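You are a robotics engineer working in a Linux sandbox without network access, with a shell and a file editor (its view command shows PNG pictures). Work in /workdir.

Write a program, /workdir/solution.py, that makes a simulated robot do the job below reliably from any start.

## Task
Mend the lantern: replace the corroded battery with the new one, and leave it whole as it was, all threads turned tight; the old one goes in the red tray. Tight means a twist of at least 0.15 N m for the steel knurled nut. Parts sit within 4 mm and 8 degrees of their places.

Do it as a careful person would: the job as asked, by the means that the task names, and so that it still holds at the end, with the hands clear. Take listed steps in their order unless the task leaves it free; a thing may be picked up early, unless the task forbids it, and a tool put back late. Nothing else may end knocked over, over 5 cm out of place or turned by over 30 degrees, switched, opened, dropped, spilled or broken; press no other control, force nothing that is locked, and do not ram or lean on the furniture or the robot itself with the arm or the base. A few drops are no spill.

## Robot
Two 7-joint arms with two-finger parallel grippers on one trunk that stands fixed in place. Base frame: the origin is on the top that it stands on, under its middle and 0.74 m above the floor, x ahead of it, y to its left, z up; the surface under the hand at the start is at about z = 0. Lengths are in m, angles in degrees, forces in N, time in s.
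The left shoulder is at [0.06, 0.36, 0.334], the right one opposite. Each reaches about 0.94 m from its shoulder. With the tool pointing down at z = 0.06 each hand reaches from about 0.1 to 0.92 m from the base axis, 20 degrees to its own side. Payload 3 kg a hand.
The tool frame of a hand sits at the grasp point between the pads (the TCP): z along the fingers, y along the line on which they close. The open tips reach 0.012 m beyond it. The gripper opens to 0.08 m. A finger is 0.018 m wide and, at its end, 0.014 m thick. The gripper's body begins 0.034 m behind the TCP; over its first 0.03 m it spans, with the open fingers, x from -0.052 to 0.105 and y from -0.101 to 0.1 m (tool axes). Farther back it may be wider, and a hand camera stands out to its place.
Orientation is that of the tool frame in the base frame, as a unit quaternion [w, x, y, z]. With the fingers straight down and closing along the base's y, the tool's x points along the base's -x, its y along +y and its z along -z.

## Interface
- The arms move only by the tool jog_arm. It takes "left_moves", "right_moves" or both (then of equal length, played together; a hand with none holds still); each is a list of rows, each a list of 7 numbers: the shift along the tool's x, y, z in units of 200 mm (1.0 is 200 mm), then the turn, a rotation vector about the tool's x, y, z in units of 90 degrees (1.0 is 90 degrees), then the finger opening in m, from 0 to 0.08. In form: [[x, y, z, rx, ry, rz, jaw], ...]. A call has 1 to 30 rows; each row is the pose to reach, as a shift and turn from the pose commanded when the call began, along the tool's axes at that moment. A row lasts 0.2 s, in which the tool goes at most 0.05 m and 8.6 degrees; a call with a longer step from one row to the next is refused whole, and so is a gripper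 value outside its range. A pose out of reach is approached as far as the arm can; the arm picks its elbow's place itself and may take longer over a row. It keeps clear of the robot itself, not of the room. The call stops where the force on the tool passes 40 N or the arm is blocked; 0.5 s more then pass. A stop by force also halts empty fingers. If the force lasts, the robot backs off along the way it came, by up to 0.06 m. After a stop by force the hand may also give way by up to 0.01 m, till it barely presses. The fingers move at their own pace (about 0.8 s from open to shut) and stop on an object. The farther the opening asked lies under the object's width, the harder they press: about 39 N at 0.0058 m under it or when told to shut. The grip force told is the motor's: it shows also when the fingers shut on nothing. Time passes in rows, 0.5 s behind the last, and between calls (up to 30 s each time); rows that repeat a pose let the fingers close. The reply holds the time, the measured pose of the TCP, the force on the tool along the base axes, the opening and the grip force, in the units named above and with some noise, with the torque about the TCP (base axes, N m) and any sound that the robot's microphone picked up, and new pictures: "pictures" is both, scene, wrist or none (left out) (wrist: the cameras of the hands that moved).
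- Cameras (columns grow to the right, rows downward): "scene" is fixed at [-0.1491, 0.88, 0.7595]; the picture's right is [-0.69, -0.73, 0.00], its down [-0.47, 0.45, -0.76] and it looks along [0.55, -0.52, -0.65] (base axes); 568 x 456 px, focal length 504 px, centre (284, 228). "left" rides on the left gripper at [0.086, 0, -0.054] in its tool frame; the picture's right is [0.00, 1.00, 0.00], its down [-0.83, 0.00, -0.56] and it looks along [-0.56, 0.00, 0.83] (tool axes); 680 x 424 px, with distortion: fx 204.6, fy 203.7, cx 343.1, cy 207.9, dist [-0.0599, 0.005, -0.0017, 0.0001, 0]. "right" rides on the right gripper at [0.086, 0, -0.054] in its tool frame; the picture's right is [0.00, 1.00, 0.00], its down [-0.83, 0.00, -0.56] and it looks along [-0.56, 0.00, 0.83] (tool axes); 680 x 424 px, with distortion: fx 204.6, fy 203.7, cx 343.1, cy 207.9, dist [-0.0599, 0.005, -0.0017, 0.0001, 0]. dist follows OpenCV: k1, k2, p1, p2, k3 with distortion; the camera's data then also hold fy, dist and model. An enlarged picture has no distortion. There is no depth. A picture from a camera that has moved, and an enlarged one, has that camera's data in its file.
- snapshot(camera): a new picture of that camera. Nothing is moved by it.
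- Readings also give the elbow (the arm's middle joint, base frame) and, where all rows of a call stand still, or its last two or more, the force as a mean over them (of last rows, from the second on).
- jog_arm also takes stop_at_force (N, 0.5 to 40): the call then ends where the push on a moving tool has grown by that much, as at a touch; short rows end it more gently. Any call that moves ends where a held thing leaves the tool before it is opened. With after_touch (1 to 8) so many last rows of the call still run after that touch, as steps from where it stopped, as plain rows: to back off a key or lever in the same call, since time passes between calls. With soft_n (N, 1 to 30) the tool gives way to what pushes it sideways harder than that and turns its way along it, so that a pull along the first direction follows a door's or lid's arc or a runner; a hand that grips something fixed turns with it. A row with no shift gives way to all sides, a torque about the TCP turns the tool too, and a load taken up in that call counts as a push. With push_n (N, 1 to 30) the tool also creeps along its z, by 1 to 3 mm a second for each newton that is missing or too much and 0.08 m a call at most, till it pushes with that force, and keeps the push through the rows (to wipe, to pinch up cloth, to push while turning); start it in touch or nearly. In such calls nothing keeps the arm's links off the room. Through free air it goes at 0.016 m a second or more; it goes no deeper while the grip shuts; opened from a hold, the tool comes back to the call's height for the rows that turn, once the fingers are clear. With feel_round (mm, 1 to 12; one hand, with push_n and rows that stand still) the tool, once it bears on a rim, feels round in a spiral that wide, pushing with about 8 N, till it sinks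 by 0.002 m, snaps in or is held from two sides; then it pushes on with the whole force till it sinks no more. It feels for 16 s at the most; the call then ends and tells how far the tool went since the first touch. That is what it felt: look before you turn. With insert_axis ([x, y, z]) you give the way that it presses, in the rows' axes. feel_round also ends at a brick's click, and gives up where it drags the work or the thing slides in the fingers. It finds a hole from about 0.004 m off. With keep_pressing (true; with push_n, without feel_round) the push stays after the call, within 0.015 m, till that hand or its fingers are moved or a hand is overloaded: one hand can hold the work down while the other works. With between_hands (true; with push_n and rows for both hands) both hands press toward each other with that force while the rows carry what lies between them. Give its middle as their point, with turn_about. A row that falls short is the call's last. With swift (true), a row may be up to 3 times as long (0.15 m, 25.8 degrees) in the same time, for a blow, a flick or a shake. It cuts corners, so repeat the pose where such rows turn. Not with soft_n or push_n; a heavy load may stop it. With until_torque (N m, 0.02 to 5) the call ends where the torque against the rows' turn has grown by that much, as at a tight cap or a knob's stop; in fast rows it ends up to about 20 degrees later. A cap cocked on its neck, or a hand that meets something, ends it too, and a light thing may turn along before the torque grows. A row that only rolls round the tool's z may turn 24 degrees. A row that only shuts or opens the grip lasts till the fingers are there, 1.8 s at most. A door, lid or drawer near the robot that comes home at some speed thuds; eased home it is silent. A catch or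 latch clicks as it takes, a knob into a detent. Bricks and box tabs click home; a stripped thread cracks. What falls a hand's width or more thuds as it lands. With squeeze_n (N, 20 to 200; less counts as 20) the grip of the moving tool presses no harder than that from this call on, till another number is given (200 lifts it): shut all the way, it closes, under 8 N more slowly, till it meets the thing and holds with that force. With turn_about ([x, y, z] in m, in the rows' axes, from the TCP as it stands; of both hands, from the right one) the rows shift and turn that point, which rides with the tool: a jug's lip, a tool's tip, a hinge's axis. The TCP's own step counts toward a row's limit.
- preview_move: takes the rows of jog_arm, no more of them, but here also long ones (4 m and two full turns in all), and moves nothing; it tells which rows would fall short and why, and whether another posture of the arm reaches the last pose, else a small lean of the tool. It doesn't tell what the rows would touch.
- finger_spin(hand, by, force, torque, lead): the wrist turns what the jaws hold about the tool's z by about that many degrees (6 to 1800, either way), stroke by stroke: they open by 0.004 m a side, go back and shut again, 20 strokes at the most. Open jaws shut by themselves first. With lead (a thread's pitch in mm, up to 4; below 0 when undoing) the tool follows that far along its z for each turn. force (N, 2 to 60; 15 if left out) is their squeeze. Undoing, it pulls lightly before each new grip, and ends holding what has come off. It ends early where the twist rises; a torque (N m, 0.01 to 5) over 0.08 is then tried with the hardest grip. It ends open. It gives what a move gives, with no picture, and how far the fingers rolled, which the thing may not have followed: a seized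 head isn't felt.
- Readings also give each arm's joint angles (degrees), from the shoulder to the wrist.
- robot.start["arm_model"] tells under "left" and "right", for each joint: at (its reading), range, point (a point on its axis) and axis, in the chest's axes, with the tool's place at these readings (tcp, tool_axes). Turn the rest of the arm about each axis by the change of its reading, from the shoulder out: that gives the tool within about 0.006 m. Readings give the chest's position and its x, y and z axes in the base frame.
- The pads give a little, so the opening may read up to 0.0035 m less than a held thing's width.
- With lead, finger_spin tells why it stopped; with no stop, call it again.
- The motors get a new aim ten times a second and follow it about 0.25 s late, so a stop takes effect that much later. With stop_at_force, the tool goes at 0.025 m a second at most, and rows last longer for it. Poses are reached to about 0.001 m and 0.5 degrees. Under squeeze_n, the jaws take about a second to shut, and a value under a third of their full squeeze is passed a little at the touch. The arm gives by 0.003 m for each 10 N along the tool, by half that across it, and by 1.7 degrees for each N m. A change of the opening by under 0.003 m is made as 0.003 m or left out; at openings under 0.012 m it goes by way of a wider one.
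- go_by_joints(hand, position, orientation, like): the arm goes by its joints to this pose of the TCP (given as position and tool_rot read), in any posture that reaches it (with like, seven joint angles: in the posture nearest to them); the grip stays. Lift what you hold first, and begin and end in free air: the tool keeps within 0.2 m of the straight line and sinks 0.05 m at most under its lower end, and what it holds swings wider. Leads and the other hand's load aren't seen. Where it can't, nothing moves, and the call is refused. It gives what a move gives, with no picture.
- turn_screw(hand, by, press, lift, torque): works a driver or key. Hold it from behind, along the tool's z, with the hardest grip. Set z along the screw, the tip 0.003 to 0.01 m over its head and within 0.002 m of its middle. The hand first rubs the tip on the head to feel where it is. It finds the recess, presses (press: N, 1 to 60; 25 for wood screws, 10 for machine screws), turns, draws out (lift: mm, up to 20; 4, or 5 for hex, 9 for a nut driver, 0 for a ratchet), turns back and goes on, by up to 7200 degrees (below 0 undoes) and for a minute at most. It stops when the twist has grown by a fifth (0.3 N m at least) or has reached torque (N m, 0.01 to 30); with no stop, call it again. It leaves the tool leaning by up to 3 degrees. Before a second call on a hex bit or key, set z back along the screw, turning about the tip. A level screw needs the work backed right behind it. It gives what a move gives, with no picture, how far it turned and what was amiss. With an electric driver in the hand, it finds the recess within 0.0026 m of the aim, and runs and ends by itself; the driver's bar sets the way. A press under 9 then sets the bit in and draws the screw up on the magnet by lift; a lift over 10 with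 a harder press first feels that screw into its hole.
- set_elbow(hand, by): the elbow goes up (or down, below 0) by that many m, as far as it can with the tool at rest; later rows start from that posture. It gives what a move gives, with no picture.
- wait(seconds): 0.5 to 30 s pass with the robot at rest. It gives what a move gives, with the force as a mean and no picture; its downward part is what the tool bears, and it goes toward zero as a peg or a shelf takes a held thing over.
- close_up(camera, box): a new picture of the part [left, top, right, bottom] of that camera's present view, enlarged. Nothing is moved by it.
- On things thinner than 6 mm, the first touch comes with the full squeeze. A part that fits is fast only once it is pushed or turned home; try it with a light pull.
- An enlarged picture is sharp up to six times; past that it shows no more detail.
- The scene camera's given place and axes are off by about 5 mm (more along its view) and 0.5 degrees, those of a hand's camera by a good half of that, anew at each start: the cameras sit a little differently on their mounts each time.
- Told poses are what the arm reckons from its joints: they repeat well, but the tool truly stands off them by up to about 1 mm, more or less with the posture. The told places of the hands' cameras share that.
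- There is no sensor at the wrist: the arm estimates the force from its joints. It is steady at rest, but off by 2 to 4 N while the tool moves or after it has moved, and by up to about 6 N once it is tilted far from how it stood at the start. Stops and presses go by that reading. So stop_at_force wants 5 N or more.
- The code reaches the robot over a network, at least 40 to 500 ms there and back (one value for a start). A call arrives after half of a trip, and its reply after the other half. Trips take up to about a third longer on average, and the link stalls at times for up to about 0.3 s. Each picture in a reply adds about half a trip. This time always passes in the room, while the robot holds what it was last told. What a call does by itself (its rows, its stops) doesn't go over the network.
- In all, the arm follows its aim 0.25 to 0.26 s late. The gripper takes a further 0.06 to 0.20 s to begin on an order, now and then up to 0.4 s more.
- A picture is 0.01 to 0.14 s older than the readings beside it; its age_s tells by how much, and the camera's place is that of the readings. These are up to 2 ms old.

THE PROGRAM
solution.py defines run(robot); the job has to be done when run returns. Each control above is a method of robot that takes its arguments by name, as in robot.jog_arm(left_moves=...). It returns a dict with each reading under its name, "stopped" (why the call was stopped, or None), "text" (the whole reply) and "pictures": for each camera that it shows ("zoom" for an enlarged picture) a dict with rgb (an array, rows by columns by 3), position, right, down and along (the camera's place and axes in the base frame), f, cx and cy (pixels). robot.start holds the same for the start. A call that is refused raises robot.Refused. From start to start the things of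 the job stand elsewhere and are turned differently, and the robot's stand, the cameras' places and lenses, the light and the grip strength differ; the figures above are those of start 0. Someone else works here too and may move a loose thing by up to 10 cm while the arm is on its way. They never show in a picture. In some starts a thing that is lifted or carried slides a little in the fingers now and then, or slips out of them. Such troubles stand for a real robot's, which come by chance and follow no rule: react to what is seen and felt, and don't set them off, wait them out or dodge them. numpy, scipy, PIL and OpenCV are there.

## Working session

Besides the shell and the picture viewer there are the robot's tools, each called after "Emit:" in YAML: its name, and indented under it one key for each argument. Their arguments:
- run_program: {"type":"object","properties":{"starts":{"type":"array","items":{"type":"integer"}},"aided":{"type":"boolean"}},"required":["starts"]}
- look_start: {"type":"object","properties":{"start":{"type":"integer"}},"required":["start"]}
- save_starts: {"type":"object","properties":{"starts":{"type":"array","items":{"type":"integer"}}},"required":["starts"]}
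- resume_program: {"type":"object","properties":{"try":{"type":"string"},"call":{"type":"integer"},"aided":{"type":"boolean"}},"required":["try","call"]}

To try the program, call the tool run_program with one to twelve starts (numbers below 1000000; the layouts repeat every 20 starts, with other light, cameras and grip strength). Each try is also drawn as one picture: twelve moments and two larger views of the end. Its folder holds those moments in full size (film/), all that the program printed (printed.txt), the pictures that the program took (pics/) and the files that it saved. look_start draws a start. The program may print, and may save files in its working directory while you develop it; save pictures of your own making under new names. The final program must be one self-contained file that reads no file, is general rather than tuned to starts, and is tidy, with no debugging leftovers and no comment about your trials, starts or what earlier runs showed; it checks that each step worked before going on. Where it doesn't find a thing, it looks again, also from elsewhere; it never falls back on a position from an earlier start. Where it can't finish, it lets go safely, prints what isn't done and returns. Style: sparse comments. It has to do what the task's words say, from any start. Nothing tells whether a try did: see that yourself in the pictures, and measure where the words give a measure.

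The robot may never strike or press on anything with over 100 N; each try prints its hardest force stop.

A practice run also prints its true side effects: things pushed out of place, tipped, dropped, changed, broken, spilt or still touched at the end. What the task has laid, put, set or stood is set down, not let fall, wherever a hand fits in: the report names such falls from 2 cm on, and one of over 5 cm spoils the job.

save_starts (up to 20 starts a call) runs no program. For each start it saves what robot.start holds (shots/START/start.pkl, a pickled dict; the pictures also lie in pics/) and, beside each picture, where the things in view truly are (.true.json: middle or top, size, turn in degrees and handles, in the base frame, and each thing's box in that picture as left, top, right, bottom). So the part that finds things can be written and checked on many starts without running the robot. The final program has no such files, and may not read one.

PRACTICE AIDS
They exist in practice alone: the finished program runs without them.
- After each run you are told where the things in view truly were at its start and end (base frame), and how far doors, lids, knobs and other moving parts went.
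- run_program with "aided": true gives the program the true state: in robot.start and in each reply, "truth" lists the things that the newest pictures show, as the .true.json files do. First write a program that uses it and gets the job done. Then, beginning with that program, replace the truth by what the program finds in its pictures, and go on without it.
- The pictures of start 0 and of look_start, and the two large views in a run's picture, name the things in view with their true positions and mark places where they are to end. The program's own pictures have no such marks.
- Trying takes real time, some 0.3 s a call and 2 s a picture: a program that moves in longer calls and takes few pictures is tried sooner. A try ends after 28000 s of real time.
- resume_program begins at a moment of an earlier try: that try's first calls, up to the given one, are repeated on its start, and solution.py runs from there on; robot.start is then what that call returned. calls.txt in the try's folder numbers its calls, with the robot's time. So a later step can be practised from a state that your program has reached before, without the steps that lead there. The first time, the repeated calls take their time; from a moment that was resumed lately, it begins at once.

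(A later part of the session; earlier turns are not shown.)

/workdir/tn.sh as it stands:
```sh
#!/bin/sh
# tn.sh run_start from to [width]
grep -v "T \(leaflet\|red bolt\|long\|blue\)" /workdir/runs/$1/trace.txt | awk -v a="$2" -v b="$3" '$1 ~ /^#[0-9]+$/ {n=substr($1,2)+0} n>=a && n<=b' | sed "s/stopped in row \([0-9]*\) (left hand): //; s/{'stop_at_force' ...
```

Emit:
run_program:
  starts: [161,162,163,164,165,166,167,168,169,170,171,172]

```text
start 161: the program ran to its end; ended at 1144 s after 482 calls; force stops 0; side effects: none; picture: runs/031_start161/film.png
truly, at the start (base frame, m): orange lantern middle [0.231, 0.4, 0.074], turned -83.0 degrees; new battery middle [0.337, 0.326, 0.053], turned -90.0 degrees; lantern hood middle [0.254, 0.403, 0.101], turned -83.0 degrees; lantern handle middle [0.254, 0.403, 0.147], turned -83.0 degrees; steel knurled nut middle [0.249, 0.446, 0.138], turned -83.0 degrees; steel knurled nut middle [0.259, 0.36, 0.138], turned -83.0 degrees; scrap tray top [0.236, 0.641, 0.004], turned -67.0 degrees; leaflet middle [0.582, -0.12, 0.133], turned -90.0 degrees; leaflet middle [0.607, 0.409, 0.133], turned -94.0 degrees; long valve cover middle [0.398, 0.03, 0.007], turned -90.0 degrees; red bolt carton middle [0.408, 0.284, 0.01], turned -98.0 degrees; red tray middle [0.236, 0.641, 0.015], turned -67.0 degrees; refilled battery middle [0.298, -0.12, 0.058], turned -90.0 degrees; rubber valve cap middle [0.283, 0.048, 0.006], turned -90.0 degrees; rubber valve cap middle [0.283, 0.002, 0.006], turned -90.0 degrees; rubber valve cap middle [0.283, 0.094, 0.006], turned -90.0 degrees
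truly, at the end (base frame, m): orange lantern middle [0.232, 0.401, 0.074], turned -83.0 degrees; new battery middle [0.254, 0.404, 0.058], turned -84.0 degrees; contact bridge middle [0.255, 0.404, 0.111], turned -84.0 degrees; lantern hood middle [0.255, 0.403, 0.101], turned -83.0 degrees; lantern handle middle [0.255, 0.404, 0.147], turned -83.0 degrees; steel knurled nut middle [0.25, 0.447, 0.138], turned 98.0 degrees; steel knurled nut middle [0.26, 0.361, 0.138], turned -61.0 degrees; corroded battery middle [0.238, 0.639, 0.057], turned -75.0 degrees; scrap tray top [0.236, 0.641, 0.004], turned -67.0 degrees; red bolt carton middle [0.408, 0.284, 0.01], turned -98.0 degrees; plate pack middle [0.371, -0.416, 0.06], turned -90.0 degrees; plate pack middle [0.371, -0.478, 0.06], turned -90.0 degrees; plate pack middle [0.265, -0.416, 0.06], turned -90.0 degrees; plate pack middle [0.265, -0.478, 0.06], turned -90.0 degrees; leaflet middle [0.607, 0.409, 0.133], turned -94.0 degrees; red tray middle [0.236, 0.641, 0.015], turned -67.0 degrees
truly, parts that move: flat brown box inner wall turns from 90 (shut) to 0 (open) degrees: 0 at the start, 0 to 0 on the way, 0 at the end; flat brown box right front ear turns from 90 (shut) to 0 (open) degrees: -0 at the start, -0 to -0 on the way, -0 at the end; flat brown box wall top turns from 90 (shut) to 0 (open) degrees: -0 at the start, -0 to -0 on the way, -0 at the end; flat brown box front wall turns from 90 (shut) to 0 (open) degrees: -0 at the start, -0 to -0 on the way, -0 at the end; flat brown box right side turns from 90 (shut) to 0 (open) degrees: -0 at the start, -0 to -0 on the way, -0 at the end; flat brown box left front ear turns from 90 (shut) to 0 (open) degrees: -0 at the start, -0 to -0 on the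 way, -0 at the end
t=1144 calls=482

start 162: the program ran to its end; ended at 1023 s after 471 calls; force stops 0; side effects: none; picture: runs/031_start162/film.png
truly, at the start (base frame, m): orange lantern middle [0.247, 0.388, 0.074], turned -49.0 degrees; new battery middle [0.257, 0.217, 0.053], turned -125.0 degrees; lantern hood middle [0.264, 0.403, 0.101], turned -49.0 degrees; lantern handle middle [0.264, 0.403, 0.147], turned -49.0 degrees; steel knurled nut middle [0.236, 0.436, 0.138], turned -49.0 degrees; steel knurled nut middle [0.293, 0.371, 0.138], turned -49.0 degrees; scrap tray top [0.225, 0.575, 0.004], turned -121.0 degrees; leaflet middle [0.582, -0.12, 0.133], turned -90.0 degrees; leaflet middle [0.581, 0.401, 0.133], turned -100.0 degrees; long valve cover middle [0.398, 0.03, 0.007], turned -90.0 degrees; red tray middle [0.225, 0.575, 0.015], turned -121.0 degrees; red bolt carton middle [0.408, 0.284, 0.01], turned -98.0 degrees; refilled battery middle [0.298, -0.12, 0.058], turned -90.0 degrees; rubber valve cap middle [0.283, 0.002, 0.006], turned -90.0 degrees; rubber valve cap middle [0.283, 0.048, 0.006], turned -90.0 degrees; rubber valve cap middle [0.283, 0.094, 0.006], turned -90.0 degrees
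truly, at the end (base frame, m): orange lantern middle [0.247, 0.39, 0.074], turned -49.0 degrees; new battery middle [0.264, 0.405, 0.058], turned -49.0 degrees; lantern hood middle [0.264, 0.405, 0.101], turned -49.0 degrees; lantern handle middle [0.264, 0.405, 0.147], turned -49.0 degrees; steel knurled nut middle [0.236, 0.438, 0.138], turned 153.0 degrees; steel knurled nut middle [0.293, 0.373, 0.138], turned 162.0 degrees; corroded battery middle [0.237, 0.587, 0.057], turned -75.0 degrees; red tray middle [0.225, 0.575, 0.015], turned -121.0 degrees; red bolt carton middle [0.408, 0.284, 0.01], turned -98.0 degrees; plate pack middle [0.371, -0.416, 0.06], turned -90.0 degrees; plate pack middle [0.371, -0.478, 0.06], turned -90.0 degrees; leaflet middle [0.581, 0.401, 0.133], turned -100.0 degrees; plate pack middle [0.265, -0.416, 0.06], turned -90.0 degrees; plate pack middle [0.265, -0.478, 0.06], turned -90.0 degrees; drying board middle [0.318, -0.478, 0.01], turned -90.0 degrees
truly, parts that move: flat brown box inner wall turns from 90 (shut) to 0 (open) degrees: 0 at the start, 0 to 0 on the way, 0 at the end; flat brown box right front ear turns from 90 (shut) to 0 (open) degrees: -0 at the start, -0 to -0 on the way, -0 at the end; flat brown box wall top turns from 90 (shut) to 0 (open) degrees: -0 at the start, -0 to -0 on the way, -0 at the end; flat brown box front wall turns from 90 (shut) to 0 (open) degrees: -0 at the start, -0 to -0 on the way, -0 at the end; flat brown box right side turns from 90 (shut) to 0 (open) degrees: -0 at the start, -0 to -0 on the way, -0 at the end
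t=1022 calls=471

start 163: the program ran to its end; ended at 1052 s after 525 calls; force stops 0; side effects: none; picture: runs/031_start163/film.png
truly, at the start (base frame, m): orange lantern middle [0.268, 0.379, 0.074], turned -82.0 degrees; new battery middle [0.321, 0.265, 0.053], turned -101.0 degrees; lantern hood middle [0.29, 0.383, 0.101], turned -82.0 degrees; lantern handle middle [0.29, 0.383, 0.147], turned -82.0 degrees; steel knurled nut middle [0.284, 0.425, 0.138], turned -82.0 degrees; steel knurled nut middle [0.296, 0.34, 0.138], turned -82.0 degrees; scrap tray top [0.208, 0.582, 0.004], turned -97.0 degrees; leaflet middle [0.582, -0.12, 0.133], turned -90.0 degrees; leaflet middle [0.55, 0.368, 0.133], turned -92.0 degrees; long valve cover middle [0.398, 0.03, 0.007], turned -90.0 degrees; red tray middle [0.208, 0.582, 0.015], turned -97.0 degrees
truly, at the end (base frame, m): orange lantern middle [0.268, 0.382, 0.074], turned -82.0 degrees; new battery middle [0.291, 0.386, 0.058], turned -83.0 degrees; lantern hood middle [0.291, 0.384, 0.101], turned -82.0 degrees; lantern handle middle [0.292, 0.385, 0.147], turned -81.0 degrees; steel knurled nut middle [0.285, 0.428, 0.138], turned 87.0 degrees; steel knurled nut middle [0.297, 0.343, 0.138], turned 41.0 degrees; corroded battery middle [0.231, 0.585, 0.057], turned 43.0 degrees; scrap tray top [0.208, 0.582, 0.004], turned -97.0 degrees; leaflet middle [0.55, 0.368, 0.133], turned -92.0 degrees; red bolt carton middle [0.408, 0.284, 0.01], turned -98.0 degrees; plate pack middle [0.371, -0.416, 0.06], turned -90.0 degrees; plate pack middle [0.371, -0.478, 0.06], turned -90.0 degrees; plate pack middle [0.265, -0.416, 0.06], turned -90.0 degrees; plate pack middle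 [0.265, -0.478, 0.06], turned -90.0 degrees; red tray middle [0.208, 0.582, 0.015], turned -97.0 degrees; drying board middle [0.318, -0.478, 0.01], turned -90.0 degrees
truly, parts that move: flat brown box inner wall turns from 90 (shut) to 0 (open) degrees: 0 at the start, 0 to 0 on the way, 0 at the end; flat brown box right front ear turns from 90 (shut) to 0 (open) degrees: -0 at the start, -0 to -0 on the way, -0 at the end; flat brown box wall top turns from 90 (shut) to 0 (open) degrees: -0 at the start, -0 to -0 on the way, -0 at the end; flat brown box front wall turns from 90 (shut) to 0 (open) degrees: -0 at the start, -0 to -0 on the way, -0 at the end; flat brown box right side turns from 90 (shut) to 0 (open) degrees: -0 at the start, -0 to -0 on the way, -0 at the end; flat brown box left front ear turns from 90 (shut) to 0 (open) degrees: -0 at the start, -0 to -0 on the way, -0 at the end
!! #152 stopped in row 4 (left hand): the held thing left the tool; 
t=1052 calls=525

start 164: the program ran to its end; ended at 987 s after 484 calls; force stops 0; side effects: none; picture: runs/031_start164/film.png
truly, at the start (base frame, m): orange lantern middle [0.288, 0.418, 0.074], turned -99.0 degrees; new battery middle [0.325, 0.298, 0.053], turned -60.0 degrees; lantern hood middle [0.311, 0.415, 0.101], turned -99.0 degrees; lantern handle middle [0.311, 0.415, 0.147], turned -99.0 degrees; steel knurled nut middle [0.317, 0.457, 0.138], turned -99.0 degrees; steel knurled nut middle [0.305, 0.372, 0.138], turned -99.0 degrees; scrap tray top [0.338, 0.589, 0.004], turned -122.0 degrees; leaflet middle [0.582, -0.12, 0.133], turned -90.0 degrees; red tray middle [0.338, 0.589, 0.015], turned -122.0 degrees; leaflet middle [0.613, 0.321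, 0.133], turned -89.0 degrees; long valve cover middle [0.398, 0.03, 0.007], turned -90.0 degrees; red bolt carton middle [0.408, 0.284, 0.01], turned -98.0 degrees; refilled battery middle [0.298, -0.12, 0.058], turned -90.0 degrees
truly, at the end (base frame, m): orange lantern middle [0.289, 0.419, 0.074], turned -99.0 degrees; new battery middle [0.312, 0.415, 0.058], turned -99.0 degrees; lantern hood middle [0.311, 0.416, 0.101], turned -98.0 degrees; lantern handle middle [0.311, 0.415, 0.147], turned -99.0 degrees; steel knurled nut middle [0.318, 0.458, 0.138], turned 87.0 degrees; steel knurled nut middle [0.305, 0.373, 0.138], turned -65.0 degrees; corroded battery middle [0.34, 0.587, 0.057], turned -90.0 degrees; red bolt carton middle [0.408, 0.284, 0.01], turned -98.0 degrees; red tray middle [0.338, 0.589, 0.015], turned -122.0 degrees; plate pack middle [0.371, -0.416, 0.06], turned -90.0 degrees; leaflet middle [0.613, 0.321, 0.133], turned -89.0 degrees; plate pack middle [0.371, -0.478, 0.06], turned -90.0 degrees; plate pack middle [0.265, -0.416, 0.06], turned -90.0 degrees; plate pack middle [0.265, -0.478, 0.06], turned -90.0 degrees; drying board middle [0.318, -0.478, 0.01], turned -90.0 degrees
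truly, parts that move: flat brown box inner wall turns from 90 (shut) to 0 (open) degrees: 0 at the start, 0 to 0 on the way, 0 at the end; flat brown box right front ear turns from 90 (shut) to 0 (open) degrees: -0 at the start, -0 to -0 on the way, -0 at the end; flat brown box wall top turns from 90 (shut) to 0 (open) degrees: -0 at the start, -0 to -0 on the way, -0 at the end; flat brown box front wall turns from 90 (shut) to 0 (open) degrees: -0 at the start, -0 to -0 on the way, -0 at the end; flat brown box left front ear turns from 90 (shut) to 0 (open) degrees: -0 at the start, -0 to -0 on the way, -0 at the end; flat brown box left side turns from 90 (shut) to 0 (open) degrees: -0 at the start, -0 to -0 on the way, -0 at the end
t=986 calls=484

start 165: the program ran to its end; ended at 1127 s after 506 calls; force stops 0; side effects: none; picture: runs/031_start165/film.png
truly, at the start (base frame, m): orange lantern middle [0.239, 0.361, 0.074], turned -105.0 degrees; new battery middle [0.211, 0.244, 0.053], turned -85.0 degrees; lantern hood middle [0.261, 0.354, 0.101], turned -105.0 degrees; lantern handle middle [0.261, 0.354, 0.147], turned -105.0 degrees; steel knurled nut middle [0.273, 0.396, 0.138], turned -105.0 degrees; steel knurled nut middle [0.25, 0.313, 0.138], turned -105.0 degrees; scrap tray top [0.202, 0.636, 0.004], turned -86.0 degrees; leaflet middle [0.576, 0.425, 0.133], turned -81.0 degrees; leaflet middle [0.582, -0.12, 0.133], turned -90.0 degrees; long valve cover middle [0.398, 0.03, 0.007], turned -90.0 degrees; red bolt carton middle [0.408, 0.284, 0.01], turned -98.0 degrees; rubber valve cap middle [0.283, 0.048, 0.006], turned -90.0 degrees; rubber valve cap middle [0.283, 0.094, 0.006], turned -90.0 degrees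; refilled battery middle [0.298, -0.12, 0.058], turned -90.0 degrees; rubber valve cap middle [0.283, 0.002, 0.006], turned -90.0 degrees; red tray middle [0.202, 0.636, 0.015], turned -86.0 degrees
truly, at the end (base frame, m): orange lantern middle [0.239, 0.362, 0.074], turned -105.0 degrees; new battery middle [0.261, 0.356, 0.058], turned -106.0 degrees; contact bridge middle [0.26, 0.356, 0.111], turned -105.0 degrees; lantern hood middle [0.261, 0.356, 0.101], turned -105.0 degrees; lantern handle middle [0.26, 0.356, 0.147], turned -105.0 degrees; steel knurled nut middle [0.272, 0.397, 0.138], turned 111.0 degrees; steel knurled nut middle [0.25, 0.314, 0.138], turned -175.0 degrees; corroded battery middle [0.214, 0.635, 0.057], turned -75.0 degrees; scrap tray top [0.202, 0.636, 0.004], turned -86.0 degrees; red bolt carton middle [0.408, 0.284, 0.01], turned -98.0 degrees; plate pack middle [0.371, -0.416, 0.06], turned -90.0 degrees; plate pack middle [0.371, -0.478, 0.06], turned -90.0 degrees; leaflet middle [0.576, 0.425, 0.133], turned -81.0 degrees; plate pack middle [0.265, -0.416, 0.06], turned -90.0 degrees; plate pack middle [0.265, -0.478, 0.06], turned -90.0 degrees; rubber valve cap middle [0.283, 0.094, 0.006], turned -90.0 degrees
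truly, parts that move: flat brown box inner wall turns from 90 (shut) to 0 (open) degrees: 0 at the start, 0 to 0 on the way, 0 at the end; flat brown box right front ear turns from 90 (shut) to 0 (open) degrees: -0 at the start, -0 to -0 on the way, -0 at the end; flat brown box wall top turns from 90 (shut) to 0 (open) degrees: -0 at the start, -0 to -0 on the way, -0 at the end; flat brown box front wall turns from 90 (shut) to 0 (open) degrees: -0 at the start, -0 to -0 on the way, -0 at the end; flat brown box right side turns from 90 (shut) to 0 (open) degrees: -0 at the start, -0 to -0 on the way, -0 at the end; flat brown box left front ear turns from 90 (shut) to 0 (open) degrees: -0 at the start, -0 to -0 on the way, -0 at the end
!! #301 stopped in row 6 (left hand): the held thing left the tool; 
t=1127 calls=506

start 166: the program ran to its end; ended at 1314 s after 547 calls; force stops 0; side effects: none; picture: runs/031_start166/film.png
truly, at the start (base frame, m): orange lantern middle [0.271, 0.425, 0.074], turned -78.0 degrees; new battery middle [0.308, 0.284, 0.053], turned -105.0 degrees; lantern hood middle [0.294, 0.43, 0.101], turned -78.0 degrees; lantern handle middle [0.294, 0.43, 0.147], turned -78.0 degrees; steel knurled nut middle [0.284, 0.472, 0.138], turned -78.0 degrees; steel knurled nut middle [0.303, 0.388, 0.138], turned -78.0 degrees; scrap tray top [0.227, 0.601, 0.004], turned -122.0 degrees; leaflet middle [0.582, -0.12, 0.133], turned -90.0 degrees; long valve cover middle [0.398, 0.03, 0.007], turned -90.0 degrees; leaflet middle [0.584, 0.364, 0.133], turned -80.0 degrees; red bolt carton middle [0.408, 0.284, 0.01], turned -98.0 degrees; rubber valve cap middle [0.283, 0.048, 0.006], turned -90.0 degrees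; rubber valve cap middle [0.283, 0.094, 0.006], turned -90.0 degrees; red tray middle [0.227, 0.601, 0.015], turned -122.0 degrees; refilled battery middle [0.298, -0.12, 0.058], turned -90.0 degrees; rubber valve cap middle [0.283, 0.002, 0.006], turned -90.0 degrees
truly, at the end (base frame, m): orange lantern middle [0.273, 0.427, 0.074], turned -78.0 degrees; new battery middle [0.296, 0.432, 0.058], turned -78.0 degrees; contact bridge middle [0.296, 0.432, 0.111], turned -78.0 degrees; lantern hood middle [0.295, 0.433, 0.101], turned -78.0 degrees; lantern handle middle [0.295, 0.432, 0.147], turned -78.0 degrees; steel knurled nut middle [0.286, 0.474, 0.138], turned 90.0 degrees; steel knurled nut middle [0.304, 0.39, 0.138], turned -57.0 degrees; corroded battery middle [0.239, 0.616, 0.057], turned -75.0 degrees; leaflet middle [0.584, 0.364, 0.133], turned -80.0 degrees; red bolt carton middle [0.408, 0.284, 0.01], turned -98.0 degrees; plate pack middle [0.371, -0.416, 0.06], turned -90.0 degrees; red tray middle [0.227, 0.601, 0.015], turned -122.0 degrees; plate pack middle [0.371, -0.478, 0.06], turned -90.0 degrees; plate pack middle [0.265, -0.416, 0.06], turned -90.0 degrees; plate pack middle [0.265, -0.478, 0.06], turned -90.0 degrees; drying board middle [0.318, -0.478, 0.01], turned -90.0 degrees
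truly, parts that move: flat brown box right front ear turns from 90 (shut) to 0 (open) degrees: -0 at the start, -0 to -0 on the way, -0 at the end; flat brown box inner wall turns from 90 (shut) to 0 (open) degrees: 0 at the start, 0 to 0 on the way, 0 at the end; flat brown box wall top turns from 90 (shut) to 0 (open) degrees: -0 at the start, -0 to -0 on the way, -0 at the end; flat brown box front wall turns from 90 (shut) to 0 (open) degrees: -0 at the start, -0 to -0 on the way, -0 at the end; flat brown box right side turns from 90 (shut) to 0 (open) degrees: -0 at the start, -0 to -0 on the way, -0 at the end
!! #164 stopped in row 6 (left hand): the held thing left the tool; 
!! #194 stopped in row 1 (left hand): the held thing left the tool; 
!! #325 stopped in row 4 (left hand): the held thing left the tool; 
t=1314 calls=547

start 167: the program ran to its end; ended at 1216 s after 619 calls; force stops 0; side effects: none; picture: runs/031_start167/film.png
truly, at the start (base frame, m): orange lantern middle [0.265, 0.409, 0.074], turned -105.0 degrees; new battery middle [0.215, 0.207, 0.053], turned -133.0 degrees; lantern hood middle [0.287, 0.403, 0.101], turned -105.0 degrees; lantern handle middle [0.287, 0.403, 0.147], turned -105.0 degrees; steel knurled nut middle [0.298, 0.445, 0.138], turned -105.0 degrees; steel knurled nut middle [0.277, 0.362, 0.138], turned -105.0 degrees; scrap tray top [0.333, 0.61, 0.004], turned -111.0 degrees; leaflet middle [0.582, -0.12, 0.133], turned -90.0 degrees; long valve cover middle [0.398, 0.03, 0.007], turned -90.0 degrees; red tray middle [0.333, 0.61, 0.015], turned -111.0 degrees; leaflet middle [0.604, 0.444, 0.133], turned -83.0 degrees; rubber valve cap middle [0.283, 0.048, 0.006], turned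 -90.0 degrees; refilled battery middle [0.298, -0.12, 0.058], turned -90.0 degrees; rubber valve cap middle [0.283, 0.094, 0.006], turned -90.0 degrees; rubber valve cap middle [0.283, 0.002, 0.006], turned -90.0 degrees; red bolt carton middle [0.408, 0.284, 0.01], turned -98.0 degrees
truly, at the end (base frame, m): orange lantern middle [0.265, 0.41, 0.074], turned -105.0 degrees; new battery middle [0.288, 0.404, 0.058], turned -105.0 degrees; contact bridge middle [0.287, 0.404, 0.111], turned -105.0 degrees; lantern hood middle [0.287, 0.404, 0.101], turned -105.0 degrees; lantern handle middle [0.288, 0.404, 0.147], turned -104.0 degrees; steel knurled nut middle [0.298, 0.446, 0.138], turned 117.0 degrees; steel knurled nut middle [0.276, 0.363, 0.138], turned 43.0 degrees; corroded battery middle [0.334, 0.607, 0.057], turned -90.0 degrees; scrap tray top [0.333, 0.61, 0.004], turned -111.0 degrees; red bolt carton middle [0.408, 0.284, 0.01], turned -98.0 degrees; plate pack middle [0.371, -0.416, 0.06], turned -90.0 degrees; plate pack middle [0.371, -0.478, 0.06], turned -90.0 degrees; plate pack middle [0.265, -0.416, 0.06], turned -90.0 degrees; leaflet middle [0.614, 0.446, 0.133], turned -81.0 degrees; red tray middle [0.333, 0.61, 0.015], turned -111.0 degrees; plate pack middle [0.265, -0.478, 0.06], turned -90.0 degrees
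truly, parts that move: flat brown box inner wall turns from 90 (shut) to 0 (open) degrees: 0 at the start, 0 to 0 on the way, 0 at the end; flat brown box right front ear turns from 90 (shut) to 0 (open) degrees: -0 at the start, -0 to -0 on the way, -0 at the end; flat brown box wall top turns from 90 (shut) to 0 (open) degrees: -0 at the start, -0 to -0 on the way, -0 at the end; flat brown box front wall turns from 90 (shut) to 0 (open) degrees: -0 at the start, -0 to -0 on the way, -0 at the end; flat brown box right side turns from 90 (shut) to 0 (open) degrees: -0 at the start, -0 to -0 on the way, -0 at the end
!! #151 stopped in row 7 (left hand): the held thing left the tool; 
!! #217 stopped in row 5 (left hand): the held thing left the tool; 
!! #231 stopped in row 5 (left hand): the held thing left the tool; 
!! #297 no grip on the contact bridge
!! #303 the contact bridge is not where it was
t=1216 calls=619

start 168: the program ran to its end; ended at 1089 s after 487 calls; force stops 0; side effects: none; picture: runs/031_start168/film.png
truly, at the start (base frame, m): orange lantern middle [0.296, 0.421, 0.074], turned -79.0 degrees; new battery middle [0.202, 0.277, 0.053], turned -124.0 degrees; lantern hood middle [0.319, 0.426, 0.101], turned -79.0 degrees; lantern handle middle [0.319, 0.426, 0.147], turned -79.0 degrees; steel knurled nut middle [0.311, 0.468, 0.138], turned -79.0 degrees; steel knurled nut middle [0.327, 0.383, 0.138], turned -79.0 degrees; scrap tray top [0.207, 0.607, 0.004], turned -90.0 degrees; leaflet middle [0.608, 0.339, 0.133], turned -84.0 degrees; leaflet middle [0.582, -0.12, 0.133], turned -90.0 degrees; long valve cover middle [0.398, 0.03, 0.007], turned -90.0 degrees; red bolt carton middle [0.408, 0.284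, 0.01], turned -98.0 degrees; red tray middle [0.207, 0.607, 0.015], turned -90.0 degrees; rubber valve cap middle [0.283, 0.094, 0.006], turned -90.0 degrees; rubber valve cap middle [0.283, 0.048, 0.006], turned -90.0 degrees
truly, at the end (base frame, m): orange lantern middle [0.297, 0.422, 0.074], turned -79.0 degrees; new battery middle [0.32, 0.427, 0.058], turned -80.0 degrees; contact bridge middle [0.32, 0.427, 0.111], turned -79.0 degrees; lantern hood middle [0.32, 0.427, 0.101], turned -79.0 degrees; lantern handle middle [0.319, 0.426, 0.147], turned -79.0 degrees; steel knurled nut middle [0.311, 0.469, 0.138], turned 161.0 degrees; steel knurled nut middle [0.327, 0.384, 0.138], turned -55.0 degrees; corroded battery middle [0.229, 0.626, 0.057], turned -60.0 degrees; red bolt carton middle [0.408, 0.284, 0.01], turned -98.0 degrees; leaflet middle [0.608, 0.339, 0.133], turned -84.0 degrees; plate pack middle [0.371, -0.416, 0.06], turned -90.0 degrees; plate pack middle [0.371, -0.478, 0.06], turned -90.0 degrees; plate pack middle [0.265, -0.416, 0.06], turned -90.0 degrees; plate pack middle [0.265, -0.478, 0.06], turned -90.0 degrees; red tray middle [0.207, 0.607, 0.015], turned -90.0 degrees; drying board middle [0.318, -0.478, 0.01], turned -90.0 degrees
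truly, parts that move: flat brown box inner wall turns from 90 (shut) to 0 (open) degrees: 0 at the start, 0 to 0 on the way, 0 at the end; flat brown box right front ear turns from 90 (shut) to 0 (open) degrees: -0 at the start, -0 to -0 on the way, -0 at the end; flat brown box wall top turns from 90 (shut) to 0 (open) degrees: -0 at the start, -0 to -0 on the way, -0 at the end; flat brown box front wall turns from 90 (shut) to 0 (open) degrees: -0 at the start, -0 to -0 on the way, -0 at the end
t=1089 calls=487

start 169: the program ran to its end; ended at 1058 s after 505 calls; force stops 0; side effects: none; picture: runs/031_start169/film.png
truly, at the start (base frame, m): orange lantern middle [0.265, 0.378, 0.074], turned -107.0 degrees; new battery middle [0.175, 0.246, 0.053], turned -67.0 degrees; lantern hood middle [0.287, 0.371, 0.101], turned -107.0 degrees; lantern handle middle [0.287, 0.371, 0.147], turned -107.0 degrees; steel knurled nut middle [0.3, 0.412, 0.138], turned -107.0 degrees; steel knurled nut middle [0.275, 0.33, 0.138], turned -107.0 degrees; scrap tray top [0.207, 0.583, 0.004], turned -84.0 degrees; leaflet middle [0.606, 0.427, 0.133], turned -93.0 degrees; red bolt carton middle [0.408, 0.284, 0.01], turned -98.0 degrees; leaflet middle [0.582, -0.12, 0.133], turned -90.0 degrees; long valve cover middle [0.398, 0.03, 0.007], turned -90.0 degrees; red tray middle [0.207, 0.583, 0.015], turned -84.0 degrees; rubber valve cap middle [0.283, 0.094, 0.006], turned -90.0 degrees; rubber valve cap middle [0.283, 0.048, 0.006], turned -90.0 degrees; rubber valve cap middle [0.283, 0.002, 0.006], turned -90.0 degrees
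truly, at the end (base frame, m): orange lantern middle [0.27, 0.378, 0.074], turned -107.0 degrees; new battery middle [0.291, 0.371, 0.058], turned -108.0 degrees; contact bridge middle [0.292, 0.371, 0.111], turned 73.0 degrees; lantern hood middle [0.291, 0.371, 0.101], turned -107.0 degrees; lantern handle middle [0.291, 0.37, 0.147], turned -107.0 degrees; steel knurled nut middle [0.304, 0.412, 0.138], turned 95.0 degrees; steel knurled nut middle [0.279, 0.33, 0.138], turned -56.0 degrees; corroded battery middle [0.223, 0.604, 0.057], turned -104.0 degrees; scrap tray top [0.207, 0.583, 0.004], turned -84.0 degrees; red bolt carton middle [0.408, 0.284, 0.01], turned -98.0 degrees; plate pack middle [0.371, -0.416, 0.06], turned -90.0 degrees; plate pack middle [0.371, -0.478, 0.06], turned -90.0 degrees; leaflet middle [0.606, 0.427, 0.133], turned -93.0 degrees; plate pack middle [0.265, -0.416, 0.06], turned -90.0 degrees; plate pack middle [0.265, -0.478, 0.06], turned -90.0 degrees; red tray middle [0.207, 0.583, 0.015], turned -84.0 degrees
truly, parts that move: flat brown box inner wall turns from 90 (shut) to 0 (open) degrees: 0 at the start, 0 to 0 on the way, 0 at the end; flat brown box right front ear turns from 90 (shut) to 0 (open) degrees: -0 at the start, -0 to -0 on the way, -0 at the end; flat brown box wall top turns from 90 (shut) to 0 (open) degrees: -0 at the start, -0 to -0 on the way, -0 at the end
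!! #194 stopped in row 4 (left hand): the held thing left the tool; 
t=1058 calls=505

start 170: the program ran to its end; ended at 1001 s after 510 calls; force stops 0; side effects: none; picture: runs/031_start170/film.png
truly, at the start (base frame, m): orange lantern middle [0.261, 0.389, 0.074], turned -69.0 degrees; new battery middle [0.297, 0.268, 0.053], turned -93.0 degrees; lantern hood middle [0.282, 0.397, 0.101], turned -69.0 degrees; lantern handle middle [0.282, 0.397, 0.147], turned -69.0 degrees; steel knurled nut middle [0.267, 0.438, 0.138], turned -69.0 degrees; steel knurled nut middle [0.297, 0.357, 0.138], turned -69.0 degrees; scrap tray top [0.275, 0.571, 0.004], turned -110.0 degrees; leaflet middle [0.582, -0.12, 0.133], turned -90.0 degrees; leaflet middle [0.59, 0.384, 0.133], turned -83.0 degrees; long valve cover middle [0.398, 0.03, 0.007], turned -90.0 degrees; red tray middle [0.275, 0.571, 0.015], turned -110.0 degrees
truly, at the end (base frame, m): orange lantern middle [0.261, 0.391, 0.074], turned -70.0 degrees; new battery middle [0.282, 0.398, 0.058], turned -70.0 degrees; lantern hood middle [0.282, 0.399, 0.101], turned -70.0 degrees; lantern handle middle [0.282, 0.399, 0.147], turned -69.0 degrees; steel knurled nut middle [0.267, 0.439, 0.138], turned 144.0 degrees; steel knurled nut middle [0.297, 0.358, 0.138], turned 113.0 degrees; corroded battery middle [0.284, 0.587, 0.057], turned -75.0 degrees; scrap tray top [0.275, 0.571, 0.004], turned -110.0 degrees; red bolt carton middle [0.408, 0.284, 0.01], turned -98.0 degrees; red tray middle [0.275, 0.571, 0.015], turned -110.0 degrees; leaflet middle [0.59, 0.384, 0.133], turned -83.0 degrees; plate pack middle [0.371, -0.416, 0.06], turned -90.0 degrees; plate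 pack middle [0.371, -0.478, 0.06], turned -90.0 degrees; plate pack middle [0.265, -0.416, 0.06], turned -90.0 degrees; plate pack middle [0.265, -0.478, 0.06], turned -90.0 degrees; drying board middle [0.318, -0.478, 0.01], turned -90.0 degrees
truly, parts that move: flat brown box inner wall turns from 90 (shut) to 0 (open) degrees: 0 at the start, 0 to 0 on the way, 0 at the end; flat brown box right front ear turns from 90 (shut) to 0 (open) degrees: -0 at the start, -0 to -0 on the way, -0 at the end; flat brown box wall top turns from 90 (shut) to 0 (open) degrees: -0 at the start, -0 to -0 on the way, -0 at the end; flat brown box front wall turns from 90 (shut) to 0 (open) degrees: -0 at the start, -0 to -0 on the way, -0 at the end; flat brown box right side turns from 90 (shut) to 0 (open) degrees: -0 at the start, -0 to -0 on the way, -0 at the end
t=1001 calls=510

start 171: the program ran to its end; ended at 979 s after 471 calls; force stops 0; side effects: none; picture: runs/031_start171/film.png
truly, at the start (base frame, m): orange lantern middle [0.287, 0.368, 0.074], turned -81.0 degrees; new battery middle [0.252, 0.224, 0.053], turned -111.0 degrees; lantern hood middle [0.309, 0.372, 0.101], turned -81.0 degrees; lantern handle middle [0.309, 0.372, 0.147], turned -81.0 degrees; steel knurled nut middle [0.303, 0.415, 0.138], turned -81.0 degrees; steel knurled nut middle [0.316, 0.33, 0.138], turned -81.0 degrees; scrap tray top [0.324, 0.636, 0.004], turned -121.0 degrees; leaflet middle [0.586, 0.407, 0.133], turned -96.0 degrees; leaflet middle [0.582, -0.12, 0.133], turned -90.0 degrees; long valve cover middle [0.398, 0.03, 0.007], turned -90.0 degrees; refilled battery middle [0.298, -0.12, 0.058], turned -90.0 degrees; red tray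 middle [0.324, 0.636, 0.015], turned -121.0 degrees; rubber valve cap middle [0.283, 0.048, 0.006], turned -90.0 degrees; rubber valve cap middle [0.283, 0.002, 0.006], turned -90.0 degrees; rubber valve cap middle [0.283, 0.094, 0.006], turned -90.0 degrees; red bolt carton middle [0.408, 0.284, 0.01], turned -98.0 degrees
truly, at the end (base frame, m): orange lantern middle [0.287, 0.37, 0.074], turned -81.0 degrees; new battery middle [0.309, 0.373, 0.058], turned -81.0 degrees; contact bridge middle [0.309, 0.373, 0.111], turned -81.0 degrees; lantern hood middle [0.309, 0.373, 0.101], turned -81.0 degrees; lantern handle middle [0.309, 0.372, 0.147], turned -81.0 degrees; steel knurled nut middle [0.303, 0.416, 0.138], turned 106.0 degrees; steel knurled nut middle [0.317, 0.331, 0.138], turned 128.0 degrees; corroded battery middle [0.322, 0.637, 0.057], turned -75.0 degrees; scrap tray top [0.324, 0.636, 0.004], turned -121.0 degrees; red bolt carton middle [0.408, 0.284, 0.01], turned -98.0 degrees; leaflet middle [0.586, 0.407, 0.133], turned -96.0 degrees; plate pack middle [0.371, -0.416, 0.06], turned -90.0 degrees; plate pack middle [0.371, -0.478, 0.06], turned -90.0 degrees; plate pack middle [0.265, -0.416, 0.06], turned -90.0 degrees; plate pack middle [0.265, -0.478, 0.06], turned -90.0 degrees; red tray middle [0.324, 0.636, 0.015], turned -121.0 degrees
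truly, parts that move: flat brown box inner wall turns from 90 (shut) to 0 (open) degrees: 0 at the start, 0 to 0 on the way, 0 at the end; flat brown box right front ear turns from 90 (shut) to 0 (open) degrees: -0 at the start, -0 to -0 on the way, -0 at the end; flat brown box wall top turns from 90 (shut) to 0 (open) degrees: -0 at the start, -0 to -0 on the way, -0 at the end; flat brown box front wall turns from 90 (shut) to 0 (open) degrees: -0 at the start, -0 to -0 on the way, -0 at the end; flat brown box right side turns from 90 (shut) to 0 (open) degrees: -0 at the start, -0 to -0 on the way, -0 at the end; flat brown box left front ear turns from 90 (shut) to 0 (open) degrees: -0 at the start, -0 to -0 on the way, -0 at the end
t=979 calls=471

start 172: the program ran to its end; ended at 1205 s after 538 calls; force stops 0; side effects: none; picture: runs/031_start172/film.png
truly, at the start (base frame, m): orange lantern middle [0.299, 0.413, 0.074], turned -79.0 degrees; new battery middle [0.331, 0.223, 0.053], turned -84.0 degrees; lantern hood middle [0.321, 0.417, 0.101], turned -79.0 degrees; lantern handle middle [0.321, 0.417, 0.147], turned -79.0 degrees; steel knurled nut middle [0.313, 0.459, 0.138], turned -79.0 degrees; steel knurled nut middle [0.329, 0.375, 0.138], turned -79.0 degrees; scrap tray top [0.295, 0.578, 0.004], turned -67.0 degrees; leaflet middle [0.582, -0.12, 0.133], turned -90.0 degrees; long valve cover middle [0.398, 0.03, 0.007], turned -90.0 degrees; leaflet middle [0.549, 0.467, 0.133], turned -91.0 degrees; refilled battery middle [0.298, -0.12, 0.058], turned -90.0 degrees; rubber valve cap middle [0.283, 0.002, 0.006], turned -90.0 degrees; rubber valve cap middle [0.283, 0.048, 0.006], turned -90.0 degrees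; rubber valve cap middle [0.283, 0.094, 0.006], turned -90.0 degrees; rubber valve cap middle [0.233, 0.002, 0.006], turned -90.0 degrees; rubber valve cap middle [0.233, 0.048, 0.006], turned -90.0 degrees
truly, at the end (base frame, m): orange lantern middle [0.299, 0.414, 0.074], turned -79.0 degrees; new battery middle [0.322, 0.418, 0.058], turned -79.0 degrees; lantern hood middle [0.322, 0.418, 0.101], turned -79.0 degrees; lantern handle middle [0.321, 0.418, 0.147], turned -79.0 degrees; steel knurled nut middle [0.313, 0.461, 0.138], turned 126.0 degrees; steel knurled nut middle [0.329, 0.376, 0.138], turned 123.0 degrees; corroded battery middle [0.296, 0.577, 0.057], turned -74.0 degrees; scrap tray top [0.295, 0.578, 0.004], turned -67.0 degrees; leaflet middle [0.549, 0.467, 0.133], turned -91.0 degrees; red bolt carton middle [0.408, 0.284, 0.01], turned -98.0 degrees; red tray middle [0.295, 0.578, 0.015], turned -67.0 degrees; plate pack middle [0.371, -0.416, 0.06], turned -90.0 degrees; plate pack middle [0.371, -0.478, 0.06], turned -90.0 degrees; plate pack middle [0.265, -0.416, 0.06], turned -90.0 degrees; plate pack middle [0.265, -0.478, 0.06], turned -90.0 degrees; drying board middle [0.318, -0.478, 0.01], turned -90.0 degrees
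truly, parts that move: flat brown box inner wall turns from 90 (shut) to 0 (open) degrees: 0 at the start, 0 to 0 on the way, 0 at the end; flat brown box right front ear turns from 90 (shut) to 0 (open) degrees: -0 at the start, -0 to -0 on the way, -0 at the end; flat brown box wall top turns from 90 (shut) to 0 (open) degrees: -0 at the start, -0 to -0 on the way, -0 at the end; flat brown box left front ear turns from 90 (shut) to 0 (open) degrees: -0 at the start, -0 to -0 on the way, -0 at the end; flat brown box front wall turns from 90 (shut) to 0 (open) degrees: -0 at the start, -0 to -0 on the way, -0 at the end
!! #276 the arm fell short
!! #326 stopped in row 3 (left hand): the held thing left the tool; 
t=1204 calls=538
```

```bash
cd /workdir && ./tn.sh 031_start167 145 345 175 | grep -v "close_up\|snapshot\|fit BODY\|fit LIDDED\|fit HOODED\|^FREE_HAND\|^RECOVER\|^EXAMINE\| 0\.3[23][0-9]*\] yaw" | cut -c1-150 | awk '/STOP|touch|cands|grip |parking|^!!|sf7|sf6|^SQUARE/' | head -90
```

```text
  #148 t330 jog7 sf6 [0.3758, 0.3711, 0.1588] yaw -89.5 tilt 0.2 f [-0.5, -0.1, -0.3] w 0.0207 q [-19 -22  21]  
    parking [0.4353 0.185  0.    ] rest 0 tip 0 lean 0 cz 0.0 effort 0.00 0.4s
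  #151 t334 jog7  [0.4351, 0.1846, 0.1816] yaw -99.7 tilt 0.1 f [0.6, 1.0, 0.8] w 0.0 q [-10  -9  37] STOP the held thing left the tool;  heard: thud
!! Trouble the held thing left the tool; the commanded pose is now the measured one
    cands nut half 0.13 2.9s [0.60 0.73 r0 [432 180   7]] [0.49 0.57 r2 [431 180   7]] [0.44 0.51 r2 [360 213   7]] [0.34 0.48 r1 [430 179  11]]
    cands nut half 0.025 0.8s [0.56 0.66 r0 [431 179   7]] [0.27 0.32 r2 [431 180   7]] [0.26 0.38 r1 [429 179  11]] [0.21 0.30 r1 [432 181  11]]
    grip plain [ 0.  0. 16.] w 0.0215 lean 0 effort 0.13 0.2s
  #172 t376 jog12 sf7 [0.3761, 0.4139, 0.1633] yaw 0.5 tilt 0.1 f [-0.5, -1.1, 1.0] w 0.0281 q [-50 -28  49]  
    parking [0.1653 0.665  0.    ] rest 0 tip 0 lean 0 cz 0.0 effort 0.00 0.2s
  #178 t393 jog18 sf6 [0.1655, 0.6653, 0.0384] yaw 49.9 tilt 0.1 f [0.5, 0.4, 1.8] w 0.016 q [-89  12   9] STOP touch 
  #186 t405 jog12 sf7 [0.3764, 0.4135, 0.1179] yaw -89.5 tilt 0.3 f [1.1, 0.3, 0.8] w 0.0694 q [-42 -12  38]  
    parking [0.3153 0.155  0.    ] rest 0 tip 0 lean 0 cz 0.0 effort 0.00 0.5s
  #192 t425 jog18 sf6 [0.3154, 0.1549, 0.0402] yaw 140.1 tilt 0.3 f [-0.8, 0.3, 0.4] w 0.0581 q [17 12 11] STOP touch 
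  #200 t438 jog12 sf7 [0.3754, 0.4137, 0.1195] yaw -89.6 tilt 0.2 f [-0.1, -0.1, 2.1] w 0.0308 q [-45 -13  43]  
    parking [0.4953 0.17   0.    ] rest 0 tip 0 lean 0 cz 0.0 effort 0.31 0.9s
  #206 t456 jog18 sf6 [0.4952, 0.1698, 0.0164] yaw -79.9 tilt 0.3 f [0.5, -0.2, 0.9] w 0.0191 q [-18  34  34] STOP touch 
  #214 t468 jog12 sf7 [0.3759, 0.4134, 0.1042] yaw -89.2 tilt 0.1 f [0.4, 1.4, 1.8] w 0.0593 q [-46  -8  42]  
  #217 t471 jog27  [0.3756, 0.4134, 0.1299] yaw -89.4 tilt 0.5 f [0.7, 1.3, 0.7] w 0.0328 q [-44 -16  42] STOP the held thing left the tool;  
!! Trouble the held thing left the tool; the commanded pose is now the measured one
  #228 t483 jog12 sf7 [0.3753, 0.4143, 0.1048] yaw -89.7 tilt 0.3 f [0.2, -0.7, 2.2] w 0.0593 q [-46  -8  42]  
  #231 t486 jog27  [0.375, 0.4139, 0.1288] yaw -89.7 tilt 0.3 f [-0.7, 0.2, 0.4] w 0.0199 q [-44 -16  42] STOP the held thing left the tool;  
!! Trouble the held thing left the tool; the commanded pose is now the measured one
  #242 t498 jog12 sf7 [0.3748, 0.4136, 0.1045] yaw -90.1 tilt 0.5 f [0.5, 0.9, 2.2] w 0.0593 q [-47  -8  43]  
  #249 t517 jog18 sf6 [0.3345, 0.6077, 0.107] yaw -89.9 tilt 0.3 f [0.0, -0.4, -2.3] w 0.0468 q [-59  -1  17] STOP touch 
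    grip regrasp [ 0. -4. 85.] w 0.0470 lean 30 effort 0.00 1.1s
    parking [0.4053 0.71   0.    ] rest 0 tip 0 lean 30 cz 0.0 effort 0.06 1.1s
  #257 t532 jog12 sf7 [0.2114, 0.2087, 0.0849] yaw -43.1 tilt 30.2 f [2.8, 1.8, -0.3] w 0.0589 q [-32 -32  91]  
  #262 t554 jog19 sf6 [0.405, 0.7059, 0.0854] yaw 90.1 tilt 29.8 f [-0.5, 0.6, -2.9] w 0.0472 q [-82  30  32] STOP touch 
    cands new battery half 0.025 1.1s [0.44 0.68 r0 [405 709  52]] [0.13 0.34 r2 [405 705  23]] [0.11 0.29 r2 [405 712  23]] [0.10 0.24 r0 [408 701  5
    grip plain [  0.   0. 100.] w 0.0470 lean 0 effort 0.00 0.1s
  #277 t582 jog12 sf7 [0.4051, 0.709, 0.0997] yaw -0.1 tilt 0.4 f [0.0, 1.1, 0.3] w 0.0589 q [-155  -40  114]  
  #285 t597 jog30 sf6 [0.3751, 0.4134, 0.1946] yaw -89.7 tilt 0.0 f [1.4, -0.9, -4.1] w 0.0464 q [-61 -46  60]  
  #286 t604 jog30 sf6 [0.3751, 0.413, 0.1198] yaw -89.7 tilt 0.0 f [1.0, 1.7, -3.2] w 0.0464 q [-73 -30  79]  
  #287 t606 jog5 sf6 [0.3753, 0.4126, 0.1114] yaw -89.7 tilt 0.0 f [0.8, 0.9, -3.6] w 0.0464 q [-76 -27  82] STOP touch  
    grip plain [ 0.  0. 14.] w 0.0194 lean 0 effort 0.31 0.1s
  #296 t622 jog12 sf7 [0.4942, 0.1699, 0.0145] yaw -80.0 tilt 0.3 f [1.1, 0.5, 0.8] w 0.0316 q [-90 -54 122]  
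!! Trouble no grip on the contact bridge
    grip plain [ 0.  0. 14.] w 0.0194 lean 0 effort 1.31 0.1s
!! Trouble the contact bridge is not where it was
    cands contact bridge half 0.13 2.5s [0.48 0.78 r0 [482 264   6]] [0.44 0.77 r3 [482 264   6]] [0.32 0.63 r3 [483 255   6]] [0.16 0.41 r2 [484 263 
    cands contact bridge half 0.025 1.9s [0.55 0.68 r0 [482 264   6]] [0.39 0.57 r3 [482 264   6]] [0.28 0.49 r3 [483 256   6]] [0.28 0.47 r3 [481 272
    grip skew [41.  0. 20.] w 0.0290 lean 20 effort 0.21 0.2s
SQUARE_UP contact bridge t662
  #323 t674 jog12 sf7 [0.4863, 0.2241, 0.0205] yaw -112.7 tilt 20.0 f [1.1, -0.5, 2.9] w 0.0359 q [-95 -45 131]  
    cands contact bridge half 0.025 1.6s [0.52 0.73 r0 [504 266   6]] [0.52 0.76 r3 [504 266   6]] [0.34 0.57 r3 [501 258   6]] [0.33 0.59 r3 [508 276
    grip regrasp [41.  0. 20.] w 0.0194 lean 20 effort 0.46 0.5s
    parking [0.4653 0.14   0.    ] rest 0 tip 10 lean 10 cz 0.0 effort 0.51 0.6s
  #337 t699 jog12 sf7 [0.4887, 0.2297, 0.0191] yaw 68.7 tilt 20.0 f [0.7, 0.9, 2.1] w 0.0312 q [-80 -66 119]  
  #342 t713 jog18 sf6 [0.429, 0.1403, 0.0311] yaw -0.3 tilt 10.4 f [-2.2, 1.0, 3.1] w 0.0195 q [-78 -43 127]  
```

```bash
cd /workdir && ./tn.sh 031_start172 266 286 175
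```

```text
  #266 t640 jog25 sf6 [0.3776, 0.422, 0.1195] yaw -75.5 tilt 0.2 f [-1.8, -0.4, 0.4] w 0.0196 q [-10 -10  -1] STOP touch 
  #267 t641 jog2  [0.3776, 0.422, 0.1194] yaw -75.5 tilt 0.2 f [-0.9, 0.0, -0.4] w 0.0316 q [-10 -10  -1]  
  #268 t642 jog2  [0.3776, 0.422, 0.1194] yaw -75.5 tilt 0.2 f [-0.9, 0.0, -0.4] w 0.0316 q [-10 -10  -1]  
  #269 t644 jog4  [0.377, 0.4221, 0.179] yaw -75.5 tilt 0.2 f [-1.1, 0.3, 0.6] w 0.0316 q [-10 -23  -2]  
  #270 close_up [146, 93, 491, 308]
    fit BODY fit_lantern [ 0.3771  0.4217 -0.    ] yaw -75.4 tilt 0.0 moved [0.1 0.  0. ] -0.1 share 0.96 
    fit BRIDGE see [0.3777 0.422  0.105 ] yaw -75.5 tilt 0.0 moved [0.7 0.3 0. ] -0.2 share 0.99 
REFIT hood t644
PICK_UP hood t644
SET_RIGHT hood t644
    grip regrasp [ 0.  0. 38.] w 0.0580 lean 10 effort 0.16 0.2s
    parking [0.3299 0.185  0.    ] rest 0 tip 0 lean 10 cz 0.0 effort 0.00 0.2s
LIFT hood t644
  #271 t651 jog30  [0.1357, 0.6718, 0.1886] yaw 156.9 tilt 9.0 f [0.4, 0.4, 0.0] w 0.0695 q [-89 -26  18]  
  #272 t652 jog3  [0.0995, 0.6787, 0.1882] yaw -179.5 tilt 10.2 f [0.3, -0.7, -0.1] w 0.0695 q [-97 -26  20]  
  #273 t657 jog3 sf15 [0.1, 0.6788, 0.0977] yaw -179.7 tilt 9.9 f [0.0, -0.2, -0.4] w 0.0695 q [-117   -5   36]  
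  #274 close_up [196, 103, 488, 285]
    fit HOOD see [0.0898 0.6796 0.    ] yaw -179.8 tilt 0.0 moved [-0.  -0.1  0. ] 0.0 share 1.00 
  #275 t658 jog1  [0.0972, 0.6791, 0.0839] yaw -179.7 tilt 9.9 f [-0.3, 0.0, 0.3] w 0.0695 q [-162   -5   81]  
  #276 t659 jog12 sf7 [0.0973, 0.679, 0.0839] yaw -179.7 tilt 9.9 f [-0.1, 0.1, 0.4] w 0.0695 q [-162   -5   81]  left hand out of reach, approached as far as the arm can: row
!! Trouble the arm fell short
RECOVER t659
FREE_HAND t659
  #277 t660 jog1  [0.0972, 0.679, 0.0839] yaw -179.7 tilt 9.9 f [0.0, -0.1, 0.4] w 0.0695 q [-162   -5   81]  
  #278 t662 jog2  [0.0972, 0.679, 0.0838] yaw -179.7 tilt 9.9 f [-0.1, 0.0, 0.3] w 0.0775 q [-162   -5   81]  
  #279 t664 jog5  [0.1037, 0.6792, 0.1226] yaw -179.7 tilt 9.8 f [0.2, 0.4, -0.3] w 0.0775 q [-126  -16   54]  
REFIT hood t664
PICK_UP hood t664
SET_RIGHT hood t664
    grip regrasp [-1.  0. 42.] w 0.0580 lean 20 effort 0.51 0.2s
    parking [0.3299 0.185  0.    ] rest 0 tip 0 lean 20 cz 0.0 effort 0.00 0.2s
LIFT hood t664
  #280 t670 jog27  [0.1122, 0.6791, 0.2482] yaw -0.0 tilt 20.4 f [-0.9, -1.2, -0.3] w 0.0695 q [-80 -30   8]  
  #281 t677 jog4 sf15 [0.1117, 0.6795, 0.0982] yaw -0.0 tilt 20.4 f [0.3, -1.3, 0.6] w 0.0695 q [-88  -2  11]  
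  #282 close_up [195, 119, 491, 303]
    fit HOOD see [0.0899 0.6799 0.    ] yaw -179.8 tilt 0.0 moved [0.1 0.3 0. ] -0.0 share 1.00 
  #283 t678 jog1  [0.1061, 0.6799, 0.084] yaw -0.1 tilt 19.7 f [0.4, -0.6, 0.5] w 0.0695 q [-90   1  10]  
  #284 t681 jog12 sf7 [0.0915, 0.6799, 0.0428] yaw 0.0 tilt 19.7 f [0.1, -0.3, -0.6] w 0.0695 q [-90  11   5]  
  #285 t683 jog2  [0.0916, 0.6796, 0.0424] yaw 0.4 tilt 20.2 f [0.3, -0.1, -0.4] w 0.058 q [-90  11   5]  
  #286 t685 jog4  [0.0914, 0.6794, 0.062] yaw 0.4 tilt 20.1 f [-0.3, 0.7, -1.3] w 0.058 q [-90   6   6]  
SET_DOWN t685
```

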